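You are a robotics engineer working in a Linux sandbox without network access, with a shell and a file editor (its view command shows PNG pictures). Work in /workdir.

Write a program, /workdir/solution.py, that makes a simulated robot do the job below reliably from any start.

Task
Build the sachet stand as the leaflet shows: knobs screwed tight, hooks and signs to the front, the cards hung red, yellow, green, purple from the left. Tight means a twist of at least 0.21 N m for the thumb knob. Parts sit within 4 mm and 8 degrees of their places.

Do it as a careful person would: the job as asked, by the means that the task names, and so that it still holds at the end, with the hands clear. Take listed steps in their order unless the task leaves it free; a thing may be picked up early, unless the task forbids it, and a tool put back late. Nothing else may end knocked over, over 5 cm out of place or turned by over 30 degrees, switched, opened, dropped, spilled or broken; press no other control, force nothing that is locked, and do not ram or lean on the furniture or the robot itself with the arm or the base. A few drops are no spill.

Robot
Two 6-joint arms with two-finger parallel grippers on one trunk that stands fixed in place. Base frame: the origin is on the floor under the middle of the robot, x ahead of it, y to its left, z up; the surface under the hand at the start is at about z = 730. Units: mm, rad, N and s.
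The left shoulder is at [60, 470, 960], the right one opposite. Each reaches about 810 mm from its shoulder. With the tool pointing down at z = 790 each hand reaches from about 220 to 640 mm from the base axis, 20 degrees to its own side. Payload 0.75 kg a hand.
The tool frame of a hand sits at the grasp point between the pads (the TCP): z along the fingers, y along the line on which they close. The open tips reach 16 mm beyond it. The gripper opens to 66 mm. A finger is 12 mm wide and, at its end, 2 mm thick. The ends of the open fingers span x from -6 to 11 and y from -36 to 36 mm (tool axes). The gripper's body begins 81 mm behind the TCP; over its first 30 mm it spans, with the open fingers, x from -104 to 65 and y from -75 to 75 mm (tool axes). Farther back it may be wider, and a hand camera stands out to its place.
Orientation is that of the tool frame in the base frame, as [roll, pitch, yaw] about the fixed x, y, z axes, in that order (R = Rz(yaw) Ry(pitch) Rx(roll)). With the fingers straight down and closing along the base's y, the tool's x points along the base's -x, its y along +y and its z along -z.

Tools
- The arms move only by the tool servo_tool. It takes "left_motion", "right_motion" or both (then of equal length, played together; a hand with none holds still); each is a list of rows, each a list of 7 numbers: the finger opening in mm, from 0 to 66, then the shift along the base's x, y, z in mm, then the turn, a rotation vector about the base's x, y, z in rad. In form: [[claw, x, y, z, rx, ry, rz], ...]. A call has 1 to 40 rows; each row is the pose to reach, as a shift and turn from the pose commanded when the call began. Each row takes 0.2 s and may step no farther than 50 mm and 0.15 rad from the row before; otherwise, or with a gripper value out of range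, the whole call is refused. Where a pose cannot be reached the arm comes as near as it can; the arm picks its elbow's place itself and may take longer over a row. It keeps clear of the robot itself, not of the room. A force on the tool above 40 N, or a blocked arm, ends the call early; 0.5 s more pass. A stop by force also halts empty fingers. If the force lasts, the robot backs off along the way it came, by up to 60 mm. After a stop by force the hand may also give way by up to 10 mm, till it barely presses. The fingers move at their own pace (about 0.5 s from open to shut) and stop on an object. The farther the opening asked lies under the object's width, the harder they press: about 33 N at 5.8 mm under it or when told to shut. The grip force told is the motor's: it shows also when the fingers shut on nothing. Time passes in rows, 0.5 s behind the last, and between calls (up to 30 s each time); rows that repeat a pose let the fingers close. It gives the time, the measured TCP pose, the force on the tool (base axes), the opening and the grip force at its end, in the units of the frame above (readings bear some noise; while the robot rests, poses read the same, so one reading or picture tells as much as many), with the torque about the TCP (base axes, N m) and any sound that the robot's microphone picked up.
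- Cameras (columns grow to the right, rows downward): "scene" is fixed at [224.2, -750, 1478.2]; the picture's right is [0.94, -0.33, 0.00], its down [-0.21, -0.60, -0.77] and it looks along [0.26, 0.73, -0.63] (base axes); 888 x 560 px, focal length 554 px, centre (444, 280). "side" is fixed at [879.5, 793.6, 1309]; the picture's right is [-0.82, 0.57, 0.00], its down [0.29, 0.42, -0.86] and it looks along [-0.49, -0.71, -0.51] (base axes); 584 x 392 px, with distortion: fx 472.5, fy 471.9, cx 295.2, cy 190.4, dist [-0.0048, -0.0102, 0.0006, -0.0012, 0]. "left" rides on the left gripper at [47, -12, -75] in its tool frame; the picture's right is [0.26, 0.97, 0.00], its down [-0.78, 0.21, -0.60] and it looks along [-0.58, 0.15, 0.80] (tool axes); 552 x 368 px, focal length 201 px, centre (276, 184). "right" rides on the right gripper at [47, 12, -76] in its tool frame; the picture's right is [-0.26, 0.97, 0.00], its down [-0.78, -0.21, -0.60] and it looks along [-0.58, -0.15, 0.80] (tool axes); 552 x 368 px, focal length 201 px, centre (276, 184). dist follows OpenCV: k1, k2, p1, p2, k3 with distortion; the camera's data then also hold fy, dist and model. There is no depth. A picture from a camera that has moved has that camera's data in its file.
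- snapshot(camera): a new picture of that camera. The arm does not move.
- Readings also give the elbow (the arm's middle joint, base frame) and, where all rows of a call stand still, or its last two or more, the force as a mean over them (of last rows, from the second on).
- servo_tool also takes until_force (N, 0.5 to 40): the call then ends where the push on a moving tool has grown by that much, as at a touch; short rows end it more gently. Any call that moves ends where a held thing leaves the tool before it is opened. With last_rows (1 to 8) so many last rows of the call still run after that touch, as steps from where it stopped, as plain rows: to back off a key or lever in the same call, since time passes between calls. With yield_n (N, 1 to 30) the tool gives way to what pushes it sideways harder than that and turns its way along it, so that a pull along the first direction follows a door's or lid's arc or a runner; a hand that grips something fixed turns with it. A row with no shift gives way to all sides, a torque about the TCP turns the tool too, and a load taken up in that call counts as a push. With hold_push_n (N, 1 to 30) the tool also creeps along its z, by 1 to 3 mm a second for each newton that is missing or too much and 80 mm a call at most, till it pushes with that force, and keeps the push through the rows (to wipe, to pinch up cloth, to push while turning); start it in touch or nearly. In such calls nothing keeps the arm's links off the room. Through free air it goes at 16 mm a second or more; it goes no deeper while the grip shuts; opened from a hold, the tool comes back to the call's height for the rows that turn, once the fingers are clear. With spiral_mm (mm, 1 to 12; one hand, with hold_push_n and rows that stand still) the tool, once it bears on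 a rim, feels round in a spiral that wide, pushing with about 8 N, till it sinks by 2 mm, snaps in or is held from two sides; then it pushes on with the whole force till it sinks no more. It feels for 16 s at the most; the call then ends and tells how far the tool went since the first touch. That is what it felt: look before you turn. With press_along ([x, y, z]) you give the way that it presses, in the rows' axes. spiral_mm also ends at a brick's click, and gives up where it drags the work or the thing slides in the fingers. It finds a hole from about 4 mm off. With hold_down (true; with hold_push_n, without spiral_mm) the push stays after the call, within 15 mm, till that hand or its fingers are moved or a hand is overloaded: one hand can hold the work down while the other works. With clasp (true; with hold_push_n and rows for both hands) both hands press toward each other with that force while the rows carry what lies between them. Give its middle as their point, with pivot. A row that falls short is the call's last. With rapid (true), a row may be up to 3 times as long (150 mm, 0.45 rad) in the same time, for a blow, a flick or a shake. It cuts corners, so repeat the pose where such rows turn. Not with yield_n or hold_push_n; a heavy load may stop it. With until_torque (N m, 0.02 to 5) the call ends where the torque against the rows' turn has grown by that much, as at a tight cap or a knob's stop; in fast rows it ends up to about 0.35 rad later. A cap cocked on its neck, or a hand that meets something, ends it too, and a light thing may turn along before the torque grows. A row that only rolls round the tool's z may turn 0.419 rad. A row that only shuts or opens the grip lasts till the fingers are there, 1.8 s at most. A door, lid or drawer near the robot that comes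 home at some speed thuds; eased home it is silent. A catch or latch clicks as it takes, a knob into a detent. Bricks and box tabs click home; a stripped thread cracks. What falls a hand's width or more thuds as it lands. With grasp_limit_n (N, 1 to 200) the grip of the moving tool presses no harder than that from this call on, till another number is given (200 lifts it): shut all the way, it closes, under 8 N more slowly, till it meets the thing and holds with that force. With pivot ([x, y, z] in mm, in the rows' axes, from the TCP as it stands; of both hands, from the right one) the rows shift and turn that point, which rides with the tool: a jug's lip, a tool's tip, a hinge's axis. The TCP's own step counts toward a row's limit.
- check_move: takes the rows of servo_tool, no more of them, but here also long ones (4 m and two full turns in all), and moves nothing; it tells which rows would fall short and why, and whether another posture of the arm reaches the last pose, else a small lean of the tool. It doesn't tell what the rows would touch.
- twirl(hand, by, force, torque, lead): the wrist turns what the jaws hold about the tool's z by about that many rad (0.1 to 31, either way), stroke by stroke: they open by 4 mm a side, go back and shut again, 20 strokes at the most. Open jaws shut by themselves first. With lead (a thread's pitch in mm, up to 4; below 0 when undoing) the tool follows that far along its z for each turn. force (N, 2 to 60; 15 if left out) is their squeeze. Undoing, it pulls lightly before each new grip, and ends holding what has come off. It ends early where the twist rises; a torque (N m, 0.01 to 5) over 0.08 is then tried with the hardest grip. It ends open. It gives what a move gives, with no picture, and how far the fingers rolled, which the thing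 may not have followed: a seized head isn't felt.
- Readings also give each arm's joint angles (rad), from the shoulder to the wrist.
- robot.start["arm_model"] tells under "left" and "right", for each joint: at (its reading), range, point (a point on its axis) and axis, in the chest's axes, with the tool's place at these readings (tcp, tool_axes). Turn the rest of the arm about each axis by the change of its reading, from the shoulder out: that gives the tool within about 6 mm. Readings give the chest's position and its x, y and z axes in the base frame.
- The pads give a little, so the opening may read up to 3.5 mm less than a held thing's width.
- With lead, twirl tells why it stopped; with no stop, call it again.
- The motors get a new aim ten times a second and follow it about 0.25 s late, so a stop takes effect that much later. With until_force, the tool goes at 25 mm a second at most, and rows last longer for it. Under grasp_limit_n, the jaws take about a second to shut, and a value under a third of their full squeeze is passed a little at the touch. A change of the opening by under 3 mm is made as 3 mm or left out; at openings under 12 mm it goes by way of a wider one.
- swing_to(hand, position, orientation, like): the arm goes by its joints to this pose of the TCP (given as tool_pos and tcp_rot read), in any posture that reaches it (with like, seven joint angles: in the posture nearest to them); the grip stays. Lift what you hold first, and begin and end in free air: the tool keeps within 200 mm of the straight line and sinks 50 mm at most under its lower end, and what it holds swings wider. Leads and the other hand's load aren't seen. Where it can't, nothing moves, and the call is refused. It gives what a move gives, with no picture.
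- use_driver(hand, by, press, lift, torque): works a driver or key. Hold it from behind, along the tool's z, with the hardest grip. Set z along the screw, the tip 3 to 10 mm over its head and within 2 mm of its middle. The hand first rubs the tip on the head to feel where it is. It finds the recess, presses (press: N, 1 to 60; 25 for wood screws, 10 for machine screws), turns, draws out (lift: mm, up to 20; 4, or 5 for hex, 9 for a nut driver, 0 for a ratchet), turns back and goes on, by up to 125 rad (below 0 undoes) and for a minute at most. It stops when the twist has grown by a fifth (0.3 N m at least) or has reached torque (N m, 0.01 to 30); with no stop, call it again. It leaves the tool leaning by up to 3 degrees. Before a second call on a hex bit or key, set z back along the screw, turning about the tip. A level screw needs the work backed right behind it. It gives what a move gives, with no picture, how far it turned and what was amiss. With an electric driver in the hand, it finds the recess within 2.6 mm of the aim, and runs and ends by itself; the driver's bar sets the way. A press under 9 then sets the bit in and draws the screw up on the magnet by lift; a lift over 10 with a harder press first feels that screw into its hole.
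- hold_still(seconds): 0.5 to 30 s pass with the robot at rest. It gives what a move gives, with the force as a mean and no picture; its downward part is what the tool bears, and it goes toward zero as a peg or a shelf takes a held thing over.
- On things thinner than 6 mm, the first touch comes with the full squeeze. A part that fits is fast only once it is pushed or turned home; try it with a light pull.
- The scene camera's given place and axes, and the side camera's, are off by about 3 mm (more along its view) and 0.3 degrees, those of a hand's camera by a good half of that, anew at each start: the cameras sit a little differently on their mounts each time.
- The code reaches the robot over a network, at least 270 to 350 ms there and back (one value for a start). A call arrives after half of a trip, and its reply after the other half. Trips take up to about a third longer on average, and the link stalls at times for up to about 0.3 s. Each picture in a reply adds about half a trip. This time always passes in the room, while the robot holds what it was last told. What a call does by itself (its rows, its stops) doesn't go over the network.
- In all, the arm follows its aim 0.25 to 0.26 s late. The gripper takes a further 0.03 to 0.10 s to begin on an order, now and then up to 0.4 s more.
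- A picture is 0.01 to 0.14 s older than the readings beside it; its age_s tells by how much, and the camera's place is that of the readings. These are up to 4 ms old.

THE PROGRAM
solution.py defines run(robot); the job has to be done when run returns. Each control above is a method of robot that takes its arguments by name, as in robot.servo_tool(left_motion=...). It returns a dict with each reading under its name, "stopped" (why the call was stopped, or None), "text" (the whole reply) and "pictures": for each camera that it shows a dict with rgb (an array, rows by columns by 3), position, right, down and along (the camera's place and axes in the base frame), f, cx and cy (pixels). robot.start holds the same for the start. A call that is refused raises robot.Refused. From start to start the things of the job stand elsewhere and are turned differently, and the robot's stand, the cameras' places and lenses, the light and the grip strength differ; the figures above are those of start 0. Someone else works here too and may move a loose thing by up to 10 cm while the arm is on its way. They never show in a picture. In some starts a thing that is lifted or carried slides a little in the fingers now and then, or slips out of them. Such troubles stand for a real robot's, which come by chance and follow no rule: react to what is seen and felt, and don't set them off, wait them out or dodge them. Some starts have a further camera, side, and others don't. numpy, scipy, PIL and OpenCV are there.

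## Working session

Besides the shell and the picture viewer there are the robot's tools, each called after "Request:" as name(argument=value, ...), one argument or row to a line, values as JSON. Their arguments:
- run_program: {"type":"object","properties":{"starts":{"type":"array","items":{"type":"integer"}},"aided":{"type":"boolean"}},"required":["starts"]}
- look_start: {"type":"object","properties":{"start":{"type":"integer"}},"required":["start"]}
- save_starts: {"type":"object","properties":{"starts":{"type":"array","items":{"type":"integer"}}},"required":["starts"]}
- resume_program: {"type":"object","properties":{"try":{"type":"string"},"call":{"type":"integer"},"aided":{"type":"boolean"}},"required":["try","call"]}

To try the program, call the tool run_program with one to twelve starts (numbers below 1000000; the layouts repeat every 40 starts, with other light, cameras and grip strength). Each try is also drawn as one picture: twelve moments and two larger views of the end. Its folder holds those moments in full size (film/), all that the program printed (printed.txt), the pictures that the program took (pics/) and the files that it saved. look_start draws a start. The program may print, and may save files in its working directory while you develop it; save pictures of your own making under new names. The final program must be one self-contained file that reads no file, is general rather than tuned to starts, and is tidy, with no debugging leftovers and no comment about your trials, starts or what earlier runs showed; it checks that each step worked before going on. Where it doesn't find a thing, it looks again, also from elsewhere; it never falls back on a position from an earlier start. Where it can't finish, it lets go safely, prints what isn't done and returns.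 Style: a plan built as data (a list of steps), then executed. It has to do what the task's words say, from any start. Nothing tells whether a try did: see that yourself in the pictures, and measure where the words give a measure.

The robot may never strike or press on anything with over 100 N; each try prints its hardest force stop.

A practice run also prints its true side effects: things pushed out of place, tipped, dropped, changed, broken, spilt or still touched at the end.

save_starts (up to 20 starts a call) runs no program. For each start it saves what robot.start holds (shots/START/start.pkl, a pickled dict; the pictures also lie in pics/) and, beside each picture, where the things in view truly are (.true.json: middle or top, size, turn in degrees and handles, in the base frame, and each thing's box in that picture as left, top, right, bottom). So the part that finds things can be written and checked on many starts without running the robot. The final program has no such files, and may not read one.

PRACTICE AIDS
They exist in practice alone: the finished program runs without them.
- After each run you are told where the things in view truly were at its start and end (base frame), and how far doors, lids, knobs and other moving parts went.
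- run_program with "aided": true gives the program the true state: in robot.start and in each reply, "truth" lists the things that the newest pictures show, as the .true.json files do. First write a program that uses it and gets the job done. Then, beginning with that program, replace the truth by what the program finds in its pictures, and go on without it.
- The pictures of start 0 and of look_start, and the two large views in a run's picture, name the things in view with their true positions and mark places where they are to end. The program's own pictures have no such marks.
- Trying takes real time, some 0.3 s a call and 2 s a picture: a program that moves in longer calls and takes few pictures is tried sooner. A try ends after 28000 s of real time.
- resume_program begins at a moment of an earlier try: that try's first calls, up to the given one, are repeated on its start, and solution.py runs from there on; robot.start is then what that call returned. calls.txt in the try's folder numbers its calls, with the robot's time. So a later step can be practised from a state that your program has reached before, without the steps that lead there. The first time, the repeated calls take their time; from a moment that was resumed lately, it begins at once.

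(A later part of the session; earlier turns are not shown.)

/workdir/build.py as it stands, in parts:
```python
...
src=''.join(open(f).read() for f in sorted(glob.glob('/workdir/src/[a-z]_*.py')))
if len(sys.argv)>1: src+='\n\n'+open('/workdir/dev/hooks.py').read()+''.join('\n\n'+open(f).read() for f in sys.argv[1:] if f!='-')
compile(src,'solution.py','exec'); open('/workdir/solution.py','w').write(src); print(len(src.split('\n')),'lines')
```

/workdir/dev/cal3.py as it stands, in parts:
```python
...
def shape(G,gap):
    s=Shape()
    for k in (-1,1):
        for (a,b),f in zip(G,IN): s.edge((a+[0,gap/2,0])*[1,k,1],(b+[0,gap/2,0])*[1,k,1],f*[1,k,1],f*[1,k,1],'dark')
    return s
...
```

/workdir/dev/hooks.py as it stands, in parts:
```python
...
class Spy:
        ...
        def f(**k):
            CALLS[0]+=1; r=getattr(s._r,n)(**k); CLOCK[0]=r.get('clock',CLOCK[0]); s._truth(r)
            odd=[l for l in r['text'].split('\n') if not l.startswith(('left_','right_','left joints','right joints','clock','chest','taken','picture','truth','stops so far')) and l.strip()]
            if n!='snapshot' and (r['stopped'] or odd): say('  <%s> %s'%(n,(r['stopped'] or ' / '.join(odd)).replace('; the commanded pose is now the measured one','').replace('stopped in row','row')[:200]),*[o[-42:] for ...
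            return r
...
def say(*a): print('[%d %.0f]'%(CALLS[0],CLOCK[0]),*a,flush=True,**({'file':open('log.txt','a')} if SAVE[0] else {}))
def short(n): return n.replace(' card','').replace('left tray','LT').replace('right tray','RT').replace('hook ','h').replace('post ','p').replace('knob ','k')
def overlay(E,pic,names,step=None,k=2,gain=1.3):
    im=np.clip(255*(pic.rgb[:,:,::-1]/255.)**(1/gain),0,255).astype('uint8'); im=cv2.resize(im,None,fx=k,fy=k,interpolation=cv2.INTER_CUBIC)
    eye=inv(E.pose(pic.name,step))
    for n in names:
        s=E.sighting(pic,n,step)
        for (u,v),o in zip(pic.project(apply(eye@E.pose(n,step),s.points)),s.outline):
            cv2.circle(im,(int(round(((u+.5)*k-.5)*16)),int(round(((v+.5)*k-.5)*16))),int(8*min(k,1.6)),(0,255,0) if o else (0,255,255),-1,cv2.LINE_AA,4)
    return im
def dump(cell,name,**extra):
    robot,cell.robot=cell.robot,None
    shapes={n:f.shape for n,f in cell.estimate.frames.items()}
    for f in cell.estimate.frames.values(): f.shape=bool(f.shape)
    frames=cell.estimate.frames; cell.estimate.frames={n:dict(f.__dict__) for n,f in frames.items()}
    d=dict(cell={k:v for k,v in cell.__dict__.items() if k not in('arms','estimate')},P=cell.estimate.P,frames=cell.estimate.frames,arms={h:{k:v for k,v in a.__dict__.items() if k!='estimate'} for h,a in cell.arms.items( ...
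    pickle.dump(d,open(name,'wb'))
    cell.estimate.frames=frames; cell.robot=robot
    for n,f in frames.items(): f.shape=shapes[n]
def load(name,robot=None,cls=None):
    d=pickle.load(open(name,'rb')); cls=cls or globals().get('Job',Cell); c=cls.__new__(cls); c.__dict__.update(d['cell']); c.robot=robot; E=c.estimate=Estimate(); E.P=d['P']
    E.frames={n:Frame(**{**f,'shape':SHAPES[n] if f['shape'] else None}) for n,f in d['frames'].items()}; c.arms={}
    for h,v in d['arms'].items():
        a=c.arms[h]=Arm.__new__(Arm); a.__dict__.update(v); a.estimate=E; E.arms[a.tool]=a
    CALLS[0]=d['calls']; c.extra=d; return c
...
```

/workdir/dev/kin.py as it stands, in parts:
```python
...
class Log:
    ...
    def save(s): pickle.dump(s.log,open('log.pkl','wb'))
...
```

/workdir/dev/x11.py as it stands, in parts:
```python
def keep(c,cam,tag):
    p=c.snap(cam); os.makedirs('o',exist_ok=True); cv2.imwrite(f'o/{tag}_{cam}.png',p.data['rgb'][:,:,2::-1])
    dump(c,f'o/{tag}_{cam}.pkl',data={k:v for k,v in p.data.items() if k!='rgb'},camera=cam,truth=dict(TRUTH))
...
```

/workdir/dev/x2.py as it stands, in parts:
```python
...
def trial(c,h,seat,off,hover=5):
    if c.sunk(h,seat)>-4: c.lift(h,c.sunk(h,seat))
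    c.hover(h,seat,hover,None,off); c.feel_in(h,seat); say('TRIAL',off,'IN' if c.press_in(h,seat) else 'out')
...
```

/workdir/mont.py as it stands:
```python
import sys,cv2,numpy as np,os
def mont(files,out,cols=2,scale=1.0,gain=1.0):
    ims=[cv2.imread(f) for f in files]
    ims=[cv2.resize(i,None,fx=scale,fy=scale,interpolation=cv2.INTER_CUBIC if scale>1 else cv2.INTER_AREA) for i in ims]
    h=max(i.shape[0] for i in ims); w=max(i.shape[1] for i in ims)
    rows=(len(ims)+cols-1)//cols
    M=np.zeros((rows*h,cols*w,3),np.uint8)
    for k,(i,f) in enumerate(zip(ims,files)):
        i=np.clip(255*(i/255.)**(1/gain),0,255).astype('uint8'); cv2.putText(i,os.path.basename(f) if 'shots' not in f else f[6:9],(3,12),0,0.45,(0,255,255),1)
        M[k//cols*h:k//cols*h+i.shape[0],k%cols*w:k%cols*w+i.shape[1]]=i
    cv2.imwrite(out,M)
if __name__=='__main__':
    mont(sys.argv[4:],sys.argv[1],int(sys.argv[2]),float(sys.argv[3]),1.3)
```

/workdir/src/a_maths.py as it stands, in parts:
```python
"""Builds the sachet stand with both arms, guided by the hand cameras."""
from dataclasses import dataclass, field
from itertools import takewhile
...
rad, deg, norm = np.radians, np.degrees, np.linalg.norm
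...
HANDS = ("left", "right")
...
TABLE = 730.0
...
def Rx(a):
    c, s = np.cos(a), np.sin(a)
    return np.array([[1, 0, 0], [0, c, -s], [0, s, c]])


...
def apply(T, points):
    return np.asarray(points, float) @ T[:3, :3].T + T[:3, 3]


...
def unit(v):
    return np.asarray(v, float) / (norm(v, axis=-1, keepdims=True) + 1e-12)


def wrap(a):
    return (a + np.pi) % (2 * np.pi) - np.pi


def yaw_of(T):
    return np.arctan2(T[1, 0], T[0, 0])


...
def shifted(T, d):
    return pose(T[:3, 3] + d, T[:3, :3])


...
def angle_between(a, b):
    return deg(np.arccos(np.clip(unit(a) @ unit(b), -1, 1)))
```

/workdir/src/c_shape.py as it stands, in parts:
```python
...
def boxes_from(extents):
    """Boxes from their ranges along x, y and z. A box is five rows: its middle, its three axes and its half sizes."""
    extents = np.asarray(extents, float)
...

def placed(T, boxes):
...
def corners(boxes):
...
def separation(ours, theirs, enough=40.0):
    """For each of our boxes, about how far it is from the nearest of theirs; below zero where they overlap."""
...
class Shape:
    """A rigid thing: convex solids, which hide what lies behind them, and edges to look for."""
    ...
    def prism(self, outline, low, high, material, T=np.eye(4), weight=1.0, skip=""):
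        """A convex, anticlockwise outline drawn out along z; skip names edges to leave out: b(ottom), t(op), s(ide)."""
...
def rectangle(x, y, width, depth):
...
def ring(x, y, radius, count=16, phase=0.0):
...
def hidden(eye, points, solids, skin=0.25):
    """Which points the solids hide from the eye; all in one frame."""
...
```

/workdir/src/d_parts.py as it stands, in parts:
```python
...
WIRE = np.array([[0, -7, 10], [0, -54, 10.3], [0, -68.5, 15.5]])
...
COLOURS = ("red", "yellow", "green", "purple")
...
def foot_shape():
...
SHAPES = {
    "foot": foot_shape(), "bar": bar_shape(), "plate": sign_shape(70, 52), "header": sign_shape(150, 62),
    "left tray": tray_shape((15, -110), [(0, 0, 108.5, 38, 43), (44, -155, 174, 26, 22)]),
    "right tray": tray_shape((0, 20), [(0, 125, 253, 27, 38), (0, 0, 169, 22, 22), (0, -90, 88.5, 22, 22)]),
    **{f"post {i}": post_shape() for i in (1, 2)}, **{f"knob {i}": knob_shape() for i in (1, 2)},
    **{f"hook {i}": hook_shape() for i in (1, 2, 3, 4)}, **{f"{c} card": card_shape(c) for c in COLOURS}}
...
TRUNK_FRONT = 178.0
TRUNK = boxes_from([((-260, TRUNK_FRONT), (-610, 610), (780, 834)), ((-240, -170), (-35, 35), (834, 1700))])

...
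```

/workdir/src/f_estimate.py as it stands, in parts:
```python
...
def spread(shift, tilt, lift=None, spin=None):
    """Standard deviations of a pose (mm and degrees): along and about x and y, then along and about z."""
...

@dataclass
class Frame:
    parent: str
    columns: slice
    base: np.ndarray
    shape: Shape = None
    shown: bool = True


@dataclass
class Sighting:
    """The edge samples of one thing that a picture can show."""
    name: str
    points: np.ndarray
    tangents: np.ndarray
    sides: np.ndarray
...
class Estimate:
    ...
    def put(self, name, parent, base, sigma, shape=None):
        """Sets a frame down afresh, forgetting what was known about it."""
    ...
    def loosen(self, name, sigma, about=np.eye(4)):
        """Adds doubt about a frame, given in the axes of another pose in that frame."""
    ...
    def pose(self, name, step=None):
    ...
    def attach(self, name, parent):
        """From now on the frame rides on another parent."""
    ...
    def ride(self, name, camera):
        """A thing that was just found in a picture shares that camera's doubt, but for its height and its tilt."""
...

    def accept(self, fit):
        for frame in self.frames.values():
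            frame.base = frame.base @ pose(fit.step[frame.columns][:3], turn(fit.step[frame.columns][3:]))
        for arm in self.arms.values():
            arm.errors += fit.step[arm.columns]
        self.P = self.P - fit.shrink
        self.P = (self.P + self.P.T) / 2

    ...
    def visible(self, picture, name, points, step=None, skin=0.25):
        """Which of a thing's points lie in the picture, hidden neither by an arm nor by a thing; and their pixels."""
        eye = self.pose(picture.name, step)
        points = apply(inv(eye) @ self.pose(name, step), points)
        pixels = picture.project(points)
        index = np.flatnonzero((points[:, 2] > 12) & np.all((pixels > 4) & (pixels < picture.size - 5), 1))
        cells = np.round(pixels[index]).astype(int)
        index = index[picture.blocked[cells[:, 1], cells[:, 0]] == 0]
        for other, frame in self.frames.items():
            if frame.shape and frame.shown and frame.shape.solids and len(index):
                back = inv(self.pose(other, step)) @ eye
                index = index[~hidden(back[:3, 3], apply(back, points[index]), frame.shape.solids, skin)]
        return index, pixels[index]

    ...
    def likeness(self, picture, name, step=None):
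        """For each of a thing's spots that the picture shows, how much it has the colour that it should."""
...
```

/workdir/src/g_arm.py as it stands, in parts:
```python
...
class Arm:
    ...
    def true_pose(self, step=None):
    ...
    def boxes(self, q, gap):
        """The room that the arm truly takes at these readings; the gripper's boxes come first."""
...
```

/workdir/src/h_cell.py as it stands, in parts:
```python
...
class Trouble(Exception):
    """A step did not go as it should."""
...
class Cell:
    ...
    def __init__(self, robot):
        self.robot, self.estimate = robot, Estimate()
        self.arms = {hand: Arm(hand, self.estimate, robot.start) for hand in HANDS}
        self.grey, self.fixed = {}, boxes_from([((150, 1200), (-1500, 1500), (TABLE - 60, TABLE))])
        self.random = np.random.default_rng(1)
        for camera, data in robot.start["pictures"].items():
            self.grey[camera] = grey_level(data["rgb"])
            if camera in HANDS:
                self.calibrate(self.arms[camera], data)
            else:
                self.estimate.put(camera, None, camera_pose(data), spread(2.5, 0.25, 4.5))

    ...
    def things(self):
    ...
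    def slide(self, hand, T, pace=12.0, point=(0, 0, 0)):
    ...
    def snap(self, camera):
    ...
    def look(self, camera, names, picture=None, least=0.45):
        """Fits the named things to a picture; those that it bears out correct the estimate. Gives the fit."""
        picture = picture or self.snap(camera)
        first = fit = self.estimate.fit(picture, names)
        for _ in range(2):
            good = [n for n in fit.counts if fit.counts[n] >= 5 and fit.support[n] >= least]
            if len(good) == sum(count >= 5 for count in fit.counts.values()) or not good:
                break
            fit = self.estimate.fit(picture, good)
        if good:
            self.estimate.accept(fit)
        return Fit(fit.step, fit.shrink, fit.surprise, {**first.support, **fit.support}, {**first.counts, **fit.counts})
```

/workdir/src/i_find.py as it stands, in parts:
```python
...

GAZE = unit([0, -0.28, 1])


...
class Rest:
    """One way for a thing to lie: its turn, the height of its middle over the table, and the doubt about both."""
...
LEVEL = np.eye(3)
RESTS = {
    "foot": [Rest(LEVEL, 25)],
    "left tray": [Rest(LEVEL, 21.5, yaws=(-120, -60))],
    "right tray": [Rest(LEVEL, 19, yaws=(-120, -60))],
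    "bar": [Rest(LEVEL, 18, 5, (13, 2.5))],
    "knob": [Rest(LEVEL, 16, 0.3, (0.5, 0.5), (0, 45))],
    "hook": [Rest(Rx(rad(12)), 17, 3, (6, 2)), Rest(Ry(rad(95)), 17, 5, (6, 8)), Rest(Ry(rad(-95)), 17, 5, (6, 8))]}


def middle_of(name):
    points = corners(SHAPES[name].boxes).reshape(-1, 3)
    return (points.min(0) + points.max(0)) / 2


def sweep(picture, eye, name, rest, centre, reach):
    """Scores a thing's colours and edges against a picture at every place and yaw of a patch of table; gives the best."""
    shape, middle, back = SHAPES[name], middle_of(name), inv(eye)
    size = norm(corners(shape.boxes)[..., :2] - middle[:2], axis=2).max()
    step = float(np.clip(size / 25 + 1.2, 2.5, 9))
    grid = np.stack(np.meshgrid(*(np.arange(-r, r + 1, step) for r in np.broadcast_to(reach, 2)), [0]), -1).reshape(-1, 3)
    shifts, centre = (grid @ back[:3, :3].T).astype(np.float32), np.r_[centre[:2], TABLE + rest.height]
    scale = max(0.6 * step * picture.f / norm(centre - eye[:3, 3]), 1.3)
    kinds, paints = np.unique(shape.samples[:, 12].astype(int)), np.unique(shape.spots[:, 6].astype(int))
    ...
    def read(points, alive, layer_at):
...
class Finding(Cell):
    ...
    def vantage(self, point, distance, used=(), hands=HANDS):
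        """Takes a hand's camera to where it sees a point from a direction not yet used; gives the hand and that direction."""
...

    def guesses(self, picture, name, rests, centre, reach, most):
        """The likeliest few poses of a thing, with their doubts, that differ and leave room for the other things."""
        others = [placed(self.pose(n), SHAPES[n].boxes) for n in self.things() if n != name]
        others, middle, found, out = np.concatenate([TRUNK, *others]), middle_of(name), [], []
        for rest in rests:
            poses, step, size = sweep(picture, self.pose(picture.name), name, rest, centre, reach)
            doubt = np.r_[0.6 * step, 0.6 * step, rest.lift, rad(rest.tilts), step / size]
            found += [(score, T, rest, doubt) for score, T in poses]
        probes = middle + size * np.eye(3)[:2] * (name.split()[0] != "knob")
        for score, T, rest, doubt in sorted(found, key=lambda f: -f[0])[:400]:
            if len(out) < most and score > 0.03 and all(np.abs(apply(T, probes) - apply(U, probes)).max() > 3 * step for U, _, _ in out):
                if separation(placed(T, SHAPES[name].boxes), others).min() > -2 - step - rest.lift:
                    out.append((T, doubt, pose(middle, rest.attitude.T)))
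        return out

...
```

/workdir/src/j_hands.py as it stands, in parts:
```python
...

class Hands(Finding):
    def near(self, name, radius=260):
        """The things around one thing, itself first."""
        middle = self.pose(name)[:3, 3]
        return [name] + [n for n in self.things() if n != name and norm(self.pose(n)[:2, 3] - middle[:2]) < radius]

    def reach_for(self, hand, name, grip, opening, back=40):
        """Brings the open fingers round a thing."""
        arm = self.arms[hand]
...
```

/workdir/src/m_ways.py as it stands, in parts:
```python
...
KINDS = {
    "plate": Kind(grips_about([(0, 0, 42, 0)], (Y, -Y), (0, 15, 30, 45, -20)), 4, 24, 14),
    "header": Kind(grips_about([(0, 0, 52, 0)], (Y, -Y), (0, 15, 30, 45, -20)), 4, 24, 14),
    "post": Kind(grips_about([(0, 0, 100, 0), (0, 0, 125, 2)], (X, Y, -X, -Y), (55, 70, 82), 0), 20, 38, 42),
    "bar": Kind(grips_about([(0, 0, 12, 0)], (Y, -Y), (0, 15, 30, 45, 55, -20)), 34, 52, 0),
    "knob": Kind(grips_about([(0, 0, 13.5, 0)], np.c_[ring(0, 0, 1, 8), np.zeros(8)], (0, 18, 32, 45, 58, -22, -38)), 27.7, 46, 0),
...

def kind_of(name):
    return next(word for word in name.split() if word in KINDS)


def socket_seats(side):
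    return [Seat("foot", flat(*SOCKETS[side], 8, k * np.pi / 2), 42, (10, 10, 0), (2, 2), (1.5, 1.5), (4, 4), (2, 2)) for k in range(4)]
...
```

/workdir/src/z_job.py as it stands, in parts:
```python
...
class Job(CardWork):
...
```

```bash
cd /workdir && python3 - <<'E'
s=open('src/f_estimate.py').read()
s=s.replace('''    def accept(self, fit):''','''    def save(self):
        return self.P.copy(), {n: replace(f) for n, f in self.frames.items()}, [arm.errors.copy() for arm in self.arms.values()]

    def restore(self, saved):
        self.P, self.frames = saved[0].copy(), {n: replace(f) for n, f in saved[1].items()}
        for arm, errors in zip(self.arms.values(), saved[2]):
            arm.errors = errors.copy()

    def accept(self, fit):''')
s=s.replace('''        for other, frame in self.frames.items():
            if frame.shape and frame.shown and frame.shape.solids and len(index):''','''        index = index[~hidden(eye[:3, 3], apply(eye, points[index]), BEAM.solids)]
        for other, frame in self.frames.items():
            if frame.shape and frame.shown and frame.shape.solids and len(index):''')
open('src/f_estimate.py','w').write(s)
s=open('src/a_maths.py').read()
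s=s.replace('dataclass, field','dataclass, field, replace')
open('src/a_maths.py','w').write(s)
s=open('src/d_parts.py').read()
s=s.replace('''TRUNK = boxes_from([((-260, TRUNK_FRONT), (-610, 610), (780, 834)), ((-240, -170), (-35, 35), (834, 1700))])''',
'''BEAM = Shape().prism(rectangle(TRUNK_FRONT - 219, 0, 438, 1220), 780, 834, None)
TRUNK = np.concatenate([BEAM.boxes, boxes_from([((-240, -170), (-35, 35), (834, 1700))])])''')
s=s.replace('''    "foot": foot_shape(),''','''    "edge": Shape().edge(-450 * Y, 450 * Y, 50 * X, 50 * X, "any"),
    "foot": foot_shape(),''')
open('src/d_parts.py','w').write(s)

s=open('src/i_find.py').read()
s=s[:s.index('    def guesses(self')]
s=s.replace('''def middle_of(name):''','''@dataclass
class Guess:
    """A pose on a parent, and its doubt in the axes of another pose; the picture is the one that it was found in."""
    parent: str
    base: np.ndarray
    doubt: np.ndarray
    about: np.ndarray = field(default_factory=pose)
    picture: Picture = None


def kind_of(name):
    return next((word for word in name.split() if word in RESTS), name)


def middle_of(name):''')
s=s.replace('''    "foot": [Rest(LEVEL, 25)],
    "left tray": [Rest(LEVEL, 21.5, yaws=(-120, -60))],
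    "right tray": [Rest(LEVEL, 19, yaws=(-120, -60))],
    "bar": [Rest(LEVEL, 18, 5, (13, 2.5))],
    "knob": [Rest(LEVEL, 16, 0.3, (0.5, 0.5), (0, 45))],''','''    "foot": [Rest(LEVEL, 25)],
    "left tray": [Rest(LEVEL, 21.5, yaws=(-125, -55))],
    "right tray": [Rest(LEVEL, 19, yaws=(-125, -55))],
    "bar": [Rest(LEVEL, 18, 5, (13, 2.5))],
    "knob": [Rest(LEVEL, 16, 0.3, (0.5, 0.5), (0, 45))],
    "post": [Rest(Rx(np.pi / 2), 14, 4, (2, 3))],
    "plate": [], "header": [], "card": [],''')
s+='''    def keep(self, picture):
        """Holds on to a picture for later searches; a hand's picture gets a frame of its own, where its camera was."""
        if picture.name in HANDS:
            names = [view.name for view in self.views if view.name not in self.grey]
            name = next((n for n in VIEWS if n not in names), None) or names[0]
            self.estimate.put(name, picture.name, np.eye(4), np.zeros(6))
            self.estimate.attach(name, None)
            picture.name = name
        self.views = [view for view in self.views if view.name != picture.name] + [picture]
        self.look(picture.name, self.things(), picture)

    def guesses(self, picture, name, centre, reach):
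        """The likeliest few poses of a thing that differ from each other and leave room for the other things."""
        others = np.concatenate([TRUNK, *(placed(self.pose(n), SHAPES[n].boxes) for n in self.things() if n != name)])
        middle, found, out = middle_of(name), [], []
        for rest in RESTS[kind_of(name)]:
            poses, step, size = sweep(picture, self.pose(picture.name), name, rest, centre, reach)
            doubt, about = np.r_[0.6 * step, 0.6 * step, rest.lift, rad(rest.tilts), step / size], pose(middle, rest.attitude.T)
            found += [(score, Guess(None, T, doubt, about, picture), 3 * step, step + rest.lift) for score, T in poses]
        for score, guess, apart, overlap in sorted(found, key=lambda f: -f[0])[:400]:
            if len(out) < 4 and score > 0.05 and all(discrepancy(name, guess.base, other.base) > apart for other in out):
                if separation(placed(guess.base, SHAPES[name].boxes), others).min() > -2 - overlap:
                    out.append(guess)
        return out

    def evidence(self, picture, name, fit):
        """How well a picture bears a thing out by its edges and colours: above zero for it, below against it."""
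        colours = self.estimate.likeness(picture, name, fit.step)
        weight = min(len(colours), 8)
        share = (12 * fit.support[name] + weight * colours.sum() / max(len(colours), 1)) / (12 + weight)
        return (share - 0.6) * np.sqrt(fit.counts[name])

    def judge(self, name, guess):
        """Takes a guess for true and fits it to the kept pictures; gives what each of them says to it."""
        estimate, verdicts = self.estimate, []
        estimate.put(name, guess.parent, guess.base, np.zeros(6), SHAPES[name])
        estimate.loosen(name, guess.doubt, guess.about)
        if guess.picture in self.views:
            estimate.ride(name, guess.picture.name)
        for picture in sorted(self.views[::-1], key=lambda view: view is not guess.picture):
            fit = estimate.fit(picture, [name])
            verdicts.append(self.evidence(picture, name, fit) * (0.6 if picture.name in self.grey else 1))
            if verdicts[-1] > 0:
                estimate.accept(fit)
            elif sum(verdicts) < -1:
                break
        return np.array(verdicts)

    def decide(self, name, guesses, enough):
        """Keeps the guess that two pictures bear out better than any rival. Gives the best guess's pose, and if it was kept."""
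        estimate, trials = self.estimate, []
        estimate.put(name, None, np.eye(4), np.zeros(6), SHAPES[name])
        estimate.frames[name].shown = False
        before = estimate.save()
        for guess in list(guesses):
            verdicts = self.judge(name, guess)
            trials.append((verdicts.sum() + 1.5 * bool(guess.parent), (verdicts > 0.3).sum(), self.pose(name), estimate.save()))
            estimate.restore(before)
            if verdicts.sum() < -1:
                guesses.remove(guess)
        merit, witnesses, T, after = max(trials, key=lambda trial: trial[0], default=(0, 0, None, None))
        rivals = [m for m, _, U, _ in trials if 9 < discrepancy(name, T, U)
                  and separation(placed(T, SHAPES[name].boxes), placed(U, SHAPES[name].boxes)).min() < 0]
        kept = merit > enough and witnesses > (enough > 2) and merit - max(rivals, default=0) > enough / 4
        if kept:
            estimate.restore(after)
        return (T if merit > 1 else None), kept

    def locate(self, name, centre, reach, seats=()):
        """Finds a thing in one of some seats or anywhere in a patch of table, looking from elsewhere as long as in doubt."""
        guesses, searched, used = list(seats), [], []
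        size = np.ptp(corners(SHAPES[name].boxes).reshape(-1, 3), axis=0).max()
        for attempt in range(6):
            best, kept = self.decide(name, guesses, 3.5) if attempt == 0 and seats else (None, False)
            if not kept:
                for view in self.views[::-1]:
                    if view not in searched and (size > 250 or view.name not in self.grey) and len(guesses) < 10:
                        guesses += self.guesses(view, name, centre, reach)
                        searched.append(view)
                best, kept = self.decide(name, guesses, 3.5 if attempt < 4 else 2)
            if kept:
                return
            aim = np.r_[centre[:2] + 0.5 * np.multiply(reach, ring(0, 0, attempt > 0, 3)[attempt % 3]), TABLE]
            aim = aim if best is None else apply(best, middle_of(name))
            hand, way = self.vantage(aim, 240 + 0.5 * size if best is not None else 400, used, self.free_hands())
            used.append(way)
            self.keep(self.snap(hand))
        raise Trouble(f"the {name} is not to be seen")

    def free_hands(self):
        return [hand for hand in HANDS if not self.arms[hand].held]
'''
s=s.replace('''def sweep(''','''def discrepancy(name, A, B):
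    """How far apart two poses put a thing; a knob looks the same turned, and so does a post."""
    probes = corners(SHAPES[name].boxes[:1])[0] if kind_of(name) != "hook" else WIRE
    probes = probes * (Z if kind_of(name) in ("knob", "post") else 1)
    return norm(apply(A, probes) - apply(B, probes), axis=1).max()


def sweep(''')
s=s.replace('''GAZE = unit([0, -0.28, 1])
''','''GAZE = unit([0, -0.33, 1])
VIEWS = [f"view {i}" for i in range(4)]
''')
s=s.replace('''@dataclass
class Guess''','''@dataclass(eq=False)
class Guess''')
s+='''

# ---------------------------------------------------------------- the first look round

POST_RACK = [Guess("left tray", pose((x, 0, 8)), spread(0.4, 0.5, 0.1, 1)) for x in (-35, 35)]
HOOK_RACK = [Guess("left tray", pose((-30 + 48 * i, -155, 22), Rx(rad(3))), spread(0.4, 1.5, 0.4, 2)) for i in range(4)]
CARD_RACK = [Guess("right tray", pose((x, 125, 8)), spread(0.5, 1, 0.1, 1)) for x in (-96, -32, 32, 96)]
SIGN_RACKS = {name: [Guess("right tray", pose((0, y, 8)), spread(0.4, 1, 0.1, 0.4))] for name, y in (("plate", -90), ("header", 0))}
TABLE_TOP = boxes_from([((150, 1200), (-1500, 1500), (TABLE - 60, TABLE))])
UNSEEN = boxes_from([((230, 1200), (-800, 800), (TABLE, 965)), ((560, 1200), (-800, 800), (TABLE, 1040))])
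BASES = {"right tray": ((450, -380), (170, 230)), "left tray": ((450, 280), (170, 230)), "foot": ((450, -50), (210, 260))}


class Survey(Finding):
    def spot_on(self, name, x, y):
        return apply(self.pose(name), (x, y, 8))

    def view(self, point, distance, used=(), hands=HANDS):
        hand, way = self.vantage(point, distance, used, hands)
        self.keep(self.snap(hand))
        return way

    def survey(self):
        """Finds the trays and the foot, then the parts, then the table's edge."""
        self.fixed, self.views = np.concatenate([TABLE_TOP, UNSEEN]), []
        for camera, data in self.robot.start["pictures"].items():
            if camera not in HANDS:
                self.keep(self.picture(camera, data))
        for name, (centre, reach) in BASES.items():
            self.decide(name, [g for view in self.views for g in self.guesses(view, name, np.array(centre), reach)], 1.5)
        for hand, arm in self.arms.items():
            self.slide(hand, shifted(arm.true_pose(), (1065 - arm.true_pose()[2, 3]) * Z), 30)
        for (name, (centre, reach)), hands in zip(BASES.items(), (["right"], ["left"], HANDS)):
            known = name in self.things()
            self.view(apply(self.pose(name), middle_of(name)) if known else np.r_[centre, TABLE], 420, (), hands)
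            self.locate(name, np.array(centre), reach, [Guess(None, self.pose(name), spread(12, 0.05, 0.1, 2))] if known else [])
        self.find_edge()
        self.survey_right_tray()
        self.survey_left_tray()

    def find_edge(self):
        """The table ends a little before the trays; the leaflet stands a little behind the gap between them."""
        trays = np.array([corners(placed(self.pose(n), SHAPES[n].boxes[:1]))[0] for n in ("left tray", "right tray")])
        front, back, middle = trays[..., 0].min(), trays[..., 0].max(), trays[..., 1].mean()
        guesses = [Guess(None, pose((front - d, middle, TABLE)), [9, 0, 0.3, 0, 0, 0.01]) for d in (20, 45, 70)]
        before, trials = self.estimate.save(), []
        for guess in guesses:
            trials.append((self.judge("edge", guess).sum(), self.pose("edge")[0, 3]))
            self.estimate.restore(before)
        merit, edge = max(trials)
        self.edge = min(edge, front - 10) if merit > 2 else front - 15
        self.fixed = np.concatenate([TABLE_TOP, boxes_from([((back + 40, 1200), (middle - 280, middle + 280), (TABLE, 1020))])])

    def survey_right_tray(self):
        centre = self.spot_on("right tray", 0, 20)
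        for name, seats in SIGN_RACKS.items():
            self.locate(name, centre, 200, seats)
        for colour in COLOURS:
            self.locate(colour + " card", centre, 200, CARD_RACK)

    def survey_left_tray(self):
        way = self.view(self.spot_on("left tray", 30, -130), 300, (), ["left"])
        self.view(self.spot_on("left tray", -30, -130), 320, [way], ["left"])
        for i, seat in enumerate(POST_RACK, 1):
            self.locate(f"post {i}", self.spot_on("left tray", 0, -60), 200, [seat])
        loose = [i for i, seat in enumerate(HOOK_RACK, 1) if not self.decide(f"hook {i}", [seat], 3.5)[1]]
        for i in (1, 2):
            self.locate(f"knob {i}", self.spot_on("left tray", 90, -30), 120)
        self.locate("bar", self.spot_on("left tray", -70, -110), (190, 120))
        for i in loose:
            self.locate(f"hook {i}", apply(self.pose("left tray") @ HOOK_RACK[i - 1].base, middle_of("hook 1")), 120, [HOOK_RACK[i - 1]])
'''
open('src/i_find.py','w').write(s)
s=open('src/j_hands.py').read().replace('class Hands(Finding)','class Hands(Survey)'); open('src/j_hands.py','w').write(s)
s=open('src/m_ways.py').read().replace('''def kind_of(name):
    return next(word for word in name.split() if word in KINDS)


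''',''); open('src/m_ways.py','w').write(s)
s=open('src/h_cell.py').read().replace('''        self.grey, self.fixed = {}, boxes_from([((150, 1200), (-1500, 1500), (TABLE - 60, TABLE))])''','''        self.grey, self.fixed, self.views = {}, np.zeros((0, 5, 3)), []''')
s=s.replace('''        if good:
            self.estimate.accept(fit)''','''        if good:
            self.estimate.accept(fit)''')
open('src/h_cell.py','w').write(s)
s=open('dev/hooks.py').read()
s=s.replace("if k not in('arms','estimate')}","if k not in('arms','estimate','views')}").replace("c.robot=robot; E=","c.robot=robot; c.views=[]; E=")
open('dev/hooks.py','w').write(s)
E
grep -n "def fit" -A6 src/f_estimate.py | head -12
cat > dev/x12.py <<'E'
KEYS={'post':'square post','hook':'display hook','knob':'thumb knob','bar':'cross bar','plate':'sachet price plate','header':'spice header','foot':'sachet stand foot','red':'chilli sachet card','yellow':'turmeric sachet card','green':'mint sachet card','purple':'masala sachet card'}
def report(c):
    import glob
    T=pickle.load(open('/workdir/dev/layouts.pkl','rb')); f=c.pose('foot')[:2,3]; p=c.pose('header')[:2,3]
    n=min(range(40),key=lambda n:norm(np.array(T[n]['T']['sachet stand foot'][0]['centre'][:2])-f)+norm(np.array(T[n]['T']['spice header'][0]['centre'][:2])-p)); T=T[n]['T']
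    ds={}
    for name in c.things():
        if name.split()[0] in KEYS:
            mid=apply(c.pose(name),middle_of(name)); tr=min(T[KEYS[name.split()[0]]],key=lambda t:norm(mid-t['centre']))
            ds[name]=(mid-tr['centre'],0 if 'knob' in name else deg(wrap(yaw_of(c.pose(name))-rad(tr['yaw']))),angle_between(c.pose(name)[:3,2],Z)-tr['tilt'])
    say('LAYOUT',n,'edge %.0f'%c.edge,' '.join('%s:%.0f/%.0f/%.0f'%(short(k),norm(d),y,t) for k,(d,y,t) in ds.items() if norm(d)>7 or abs(y)>3 or abs(t)>6 or k=='foot'),'cpu %.0f'%time.process_time())
_decide=Job.decide
def decide_(s,name,guesses,enough):
    J=[]; j=Job.judge
    def judge(name,g):
        v=j(s,name,g); J.append(v); return v
    s.judge=judge
    try: r=_decide(s,name,guesses,enough)
    finally: del s.judge
    J.sort(key=lambda v:-v.sum()); say('  decide',name,r[1],len(J),*[v.round(1) for v in J[:2]]); return r
Job.decide=decide_
def run(robot):
    robot=Spy(robot); c=Job(robot)
    try: c.survey()
    finally:
        for v in c.views: cv2.imwrite(f'final_{v.name}.jpg',overlay(c.estimate,v,c.things(),k=1))
    report(c); dump(c,'end.pkl')
E
python3 build.py dev/x2.py dev/x12.py
```

```text
202:    def fit(self, picture, names, effort=1.0):
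203-        """Searches the picture, as widely as the doubt asks, for the things' edges. Changes nothing."""
204-        sightings = [s for s in (self.sighting(picture, n) for n in names) if len(s.points)]
205-        if sum(len(s.points) for s in sightings) < 8:
206-            return Fit(np.zeros(len(self.P)), 0 * self.P, 0.0, dict.fromkeys(names, 0.0), dict.fromkeys(names, 0))
207-        own, back = self.twists(picture.name), adjoint(inv(self.pose(picture.name)))
208-        A = {n: back @ (self.twists(n) - own) for n in names}
2403 lines
```

Request:
run_program(
  starts=[22,28],
  aided=true,
)

```text
start 22: the program crashed; ended at 74 s after 27 calls; force stops 0; side effects: none; picture: runs/038_start22/film.png
truly, at the start (base frame, mm): sachet stand foot middle [482.0, -1.0, 755.0], turned 179.0 degrees; sachet price plate middle [369.0, -277.0, 764.0], turned -89.0 degrees; cross bar middle [507.0, 482.0, 753.0], turned -4.0 degrees; square post middle [614.0, 422.0, 851.0], turned -94.0 degrees; square post middle [609.0, 352.0, 851.0], turned -94.0 degrees; display hook middle [428.0, 429.0, 754.0], turned -94.0 degrees; display hook middle [425.0, 382.0, 754.0], turned -94.0 degrees; display hook middle [422.0, 334.0, 754.0], turned -94.0 degrees; display hook middle [422.0, 257.0, 742.0], turned 76.0 degrees; spice header middle [459.0, -275.0, 769.0], turned -89.0 degrees; chilli sachet card middle [584.0, -241.0, 813.0], turned -89.0 degrees; turmeric sachet card middle [587.0, -368.0, 813.0], turned -89.0 degrees; mint sachet card middle [582.0, -177.0, 813.0], turned -89.0 degrees; masala sachet card middle [585.0, -305.0, 813.0], turned -89.0 degrees; thumb knob middle [610.0, 287.0, 746.0], turned -94.0 degrees; thumb knob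 middle [540.0, 292.0, 746.0], turned -94.0 degrees
truly, at the end (base frame, mm): sachet stand foot middle [482.0, -1.0, 755.0], turned 179.0 degrees; sachet price plate middle [369.0, -277.0, 764.0], turned -89.0 degrees; cross bar middle [507.0, 482.0, 753.0], turned -4.0 degrees; square post middle [614.0, 422.0, 851.0], turned -94.0 degrees; square post middle [609.0, 352.0, 851.0], turned -94.0 degrees; display hook middle [428.0, 429.0, 754.0], turned -94.0 degrees; display hook middle [425.0, 382.0, 754.0], turned -94.0 degrees; display hook middle [422.0, 334.0, 754.0], turned -94.0 degrees; display hook middle [422.0, 257.0, 742.0], turned 76.0 degrees; spice header middle [459.0, -275.0, 769.0], turned -89.0 degrees; chilli sachet card middle [584.0, -241.0, 813.0], turned -89.0 degrees; turmeric sachet card middle [587.0, -368.0, 813.0], turned -89.0 degrees; mint sachet card middle [582.0, -177.0, 813.0], turned -89.0 degrees; masala sachet card middle [585.0, -305.0, 813.0], turned -89.0 degrees; thumb knob middle [610.0, 287.0, 746.0], turned -94.0 degrees; thumb knob middle [540.0, 292.0, 746.0], turned -94.0 degrees
Traceback (most recent call last):
  File "solution.py", line 2399, in run
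    try: c.survey()
         ~~~~~~~~^^
  File "solution.py", line 1543, in survey
    self.survey_right_tray()
    ~~~~~~~~~~~~~~~~~~~~~~^^
  File "solution.py", line 1564, in survey_right_tray
    self.locate(colour + " card", centre, 200, CARD_RACK)
    ~~~~~~~~~~~^^^^^^^^^^^^^^^^^^^^^^^^^^^^^^^^^^^^^^^^^^
  File "solution.py", line 1502, in locate
    raise Trouble(f"the {name} is not to be seen")
<run_path>.Trouble: the green card is not to be seen

start 28: the program crashed; ended at 94 s after 36 calls; force stops 1, the hardest at 40 N; side effects: none; picture: runs/038_start28/film.png
truly, at the start (base frame, mm): sachet stand foot middle [473.0, -5.0, 755.0], turned 133.0 degrees; sachet price plate middle [424.0, -397.0, 764.0], turned -83.0 degrees; cross bar middle [352.0, 320.0, 744.0], turned -89.0 degrees; square post middle [616.0, 352.0, 851.0], turned -89.0 degrees; square post middle [617.0, 282.0, 851.0], turned -89.0 degrees; display hook middle [431.0, 343.0, 755.0], turned -89.0 degrees; display hook middle [431.0, 295.0, 754.0], turned -89.0 degrees; display hook middle [432.0, 247.0, 754.0], turned -89.0 degrees; display hook middle [455.0, 188.0, 749.0], turned -105.0 degrees; spice header middle [513.0, -386.0, 769.0], turned -83.0 degrees; chilli sachet card middle [633.0, -339.0, 813.0], turned -83.0 degrees; turmeric sachet card middle [649.0, -466.0, 813.0], turned -83.0 degrees; mint sachet card middle [625.0, -275.0, 813.0], turned -83.0 degrees; masala sachet card middle [641.0, -402.0, 813.0], turned -83.0 degrees; thumb knob middle [631.0, 210.0, 746.0], turned 39.0 degrees; thumb knob middle [553.0, 216.0, 746.0], turned -89.0 degrees
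truly, at the end (base frame, mm): sachet stand foot middle [473.0, -5.0, 755.0], turned 133.0 degrees; sachet price plate middle [424.0, -397.0, 764.0], turned -83.0 degrees; cross bar middle [352.0, 320.0, 744.0], turned -89.0 degrees; square post middle [616.0, 352.0, 851.0], turned -89.0 degrees; square post middle [617.0, 282.0, 851.0], turned -89.0 degrees; display hook middle [431.0, 343.0, 755.0], turned -89.0 degrees; display hook middle [431.0, 295.0, 754.0], turned -89.0 degrees; display hook middle [432.0, 247.0, 754.0], turned -89.0 degrees; display hook middle [455.0, 188.0, 749.0], turned -105.0 degrees; spice header middle [513.0, -386.0, 769.0], turned -83.0 degrees; chilli sachet card middle [633.0, -339.0, 813.0], turned -83.0 degrees; turmeric sachet card middle [649.0, -466.0, 813.0], turned -83.0 degrees; mint sachet card middle [625.0, -275.0, 813.0], turned -83.0 degrees; masala sachet card middle [641.0, -402.0, 813.0], turned -83.0 degrees; thumb knob middle [631.0, 210.0, 746.0], turned 39.0 degrees; thumb knob middle [553.0, 216.0, 746.0], turned -89.0 degrees
Traceback (most recent call last):
  File "solution.py", line 2399, in run
    try: c.survey()
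         ~~~~~~~~^^
  File "solution.py", line 1543, in survey
    self.survey_right_tray()
    ~~~~~~~~~~~~~~~~~~~~~~^^
  File "solution.py", line 1564, in survey_right_tray
    self.locate(colour + " card", centre, 200, CARD_RACK)
    ~~~~~~~~~~~^^^^^^^^^^^^^^^^^^^^^^^^^^^^^^^^^^^^^^^^^^
  File "solution.py", line 1499, in locate
    hand, way = self.vantage(aim, 240 + 0.5 * size if best is not None else 400, used, self.free_hands())
                ~~~~~~~~~~~~^^^^^^^^^^^^^^^^^^^^^^^^^^^^^^^^^^^^^^^^^^^^^^^^^^^^^^^^^^^^^^^^^^^^^^^^^^^^^
  File "solution.py", line 1412, in vantage
    self.travel(hand, T)
    ~~~~~~~~~~~^^^^^^^^^
  File "solution.py", line 1231, in travel
    self.follow(hand, path[1:] or [goal])
    ~~~~~~~~~~~^^^^^^^^^^^^^^^^^^^^^^^^^^
  File "solution.py", line 2334, in follow_
    a=s.arms[hand]; q0=a.q.copy(); f0=np.c_[a.lead(path[-1]),a.lead(path[-1],1)-a.lead(path[-1])]; cm=a.commands(path); r=_follow(s,hand,path,**k)
                                                                                                                          ~~~~~~~^^^^^^^^^^^^^^^^^
  File "solution.py", line 1113, in follow
    raise Trouble(f"the {hand} arm was stopped: {stopped}")
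<run_path>.Trouble: the right arm was stopped: stopped in row 3 (right hand): the force on the tool passed its limit at 40 N (the readings are from after the stop); the commanded pose is now the measured one
```

```bash
cd /workdir && cut -c1-200 runs/038_start28/log.txt | head -60; python3 mont.py v/m.png 3 0.9 runs/038_start28/final_{view*,scene*}.jpg runs/038_start28/film/$(ls runs/038_start28/film | tail -1)
```

```text
[0 0]   look scene z0.0  (0.0s)
[0 0]   look side z0.0  (0.0s)
[0 0]   decide right tray True 8 [2.8 0.8] [2.7 0.9]
[0 0]   decide left tray True 8 [0.9 1.4] [1.3 0.9]
[0 0]   decide foot True 8 [2.7 2.5] [2.7 2.5]
[7 15]   look view 0 z2.1 RT:85/280 foot:89/117 (0.1s)
[7 15]   decide right tray True 1 [4.3 2.8 0.6]
[10 24]   look view 1 z2.6 LT:54/234 foot:83/6 (0.1s)
[10 24]   decide left tray True 1 [ 2.6 -0.   1.4  0.9]
[12 29]   look view 2 z6.1 RT:78/109 LT:56/164 foot:88/266 (0.1s)
[12 29]   decide foot True 1 [ 5.3 -0.   3.4  2.6  2.4]
[12 29]   decide plate True 1 [-0.  -0.   1.6  0.7 -0. ]
[12 29]   decide header True 1 [-0.  -0.   1.7  1.6  0.5]
[12 29]   decide red card False 4 [-0.  -0.   0.8  0.5  0.5] [-1.5]
[12 29]   decide red card False 1 [-0.  -0.   0.8  0.5  0.5]
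[15 39]   look view 3 z1.5 RT:82/385 plate:100/45 header:96/29 (0.1s)
[15 39]   decide red card True 1 [ 0.9 -0.  -0.   1.   0.5  0.5]
[15 39]   decide yellow card True 4 [ 1.2 -0.  -0.   1.4  1.5 -0. ] [-2.1]
[15 39]   decide green card False 4 [ 0.1 -0.3 -0.  -0.  -0.  -0.4] [-2.1]
[15 39]   decide green card False 1 [ 0.1 -0.3 -0.  -0.   0.  -0.2]
[17 42]   look view 0 z1.2 RT:84/284 foot:90/17 plate:100/36 header:100/13 red:84/34 yellow:76/40 (0.1s)
[17 42]   decide green card False 1 [ 0.   0.2 -0.5 -0.  -0.  -0.4]
[19 46]   look view 1 z2.6 RT:89/197 foot:91/143 plate:84/19 header:88/45 red:89/46 yellow:100/5 (0.1s)
[19 46]   decide green card False 1 [ 0.2  0.1  0.1 -0.7 -0.  -0.3]
[21 52]   look view 2 z1.9 RT:83/284 plate:96/32 header:98/56 red:90/64 (0.1s)
[21 52]   decide green card False 1 [ 0.8  0.2  0.   0.1 -0.  -0.4]
[23 57]   look view 3 z2.3 RT:91/240 foot:85/381 plate:100/20 header:100/33 red:54/32 (0.1s)
[23 57]   decide green card False 1 [-0.7  0.8  0.2  0.1 -0.  -0.4]
[25 63]   look view 0 z1.4 RT:89/326 plate:98/55 header:97/37 red:90/50 yellow:85/43 (0.1s)
[25 63]   decide green card True 1 [ 1.  -0.7  0.8  0.3  0.  -0.2]
[25 63]   decide purple card False 4 [ 0.8 -1.2  0.8  1.2 -0.  -0.5] [-2.3]
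[25 63]   decide purple card False 1 [ 0.8 -1.5  0.8  1.2 -0.  -0.5]
[27 67]   look view 1 z1.0 RT:89/311 plate:100/37 header:93/32 red:84/48 yellow:88/35 green:63/26 (0.1s)
[27 67]   decide purple card False 1 [ 0.1  0.8 -1.7  0.8  0.  -0.5]
[29 73]   look view 2 z2.0 RT:72/232 LT:68/108 foot:89/112 plate:90/22 header:98/34 red:49/45 yellow:57/45 green:40/44 (0.2s)
[29 73]   decide purple card False 1 [-1.   0.2  0.8 -1.2]
[31 78]   look view 3 z1.7 RT:94/223 plate:100/23 header:100/72 yellow:67/46 (0.1s)
[31 78]   decide purple card False 0
[33 84]   look view 0 z1.0 RT:88/318 plate:100/53 header:100/56 red:87/48 yellow:75/41 green:81/51 (0.1s)
[33 84]   decide purple card False 0
[35 92]   look view 1 z1.3 RT:93/330 LT:63/107 foot:90/214 plate:90/22 header:97/40 red:81/60 yellow:27/70 green:39/60 (0.2s)
[35 92]   decide purple card False 0
[36 94]   <servo_tool> row 3 (right hand): the force on the tool passed its limit at 40 N (the readings are from after the stop)
```

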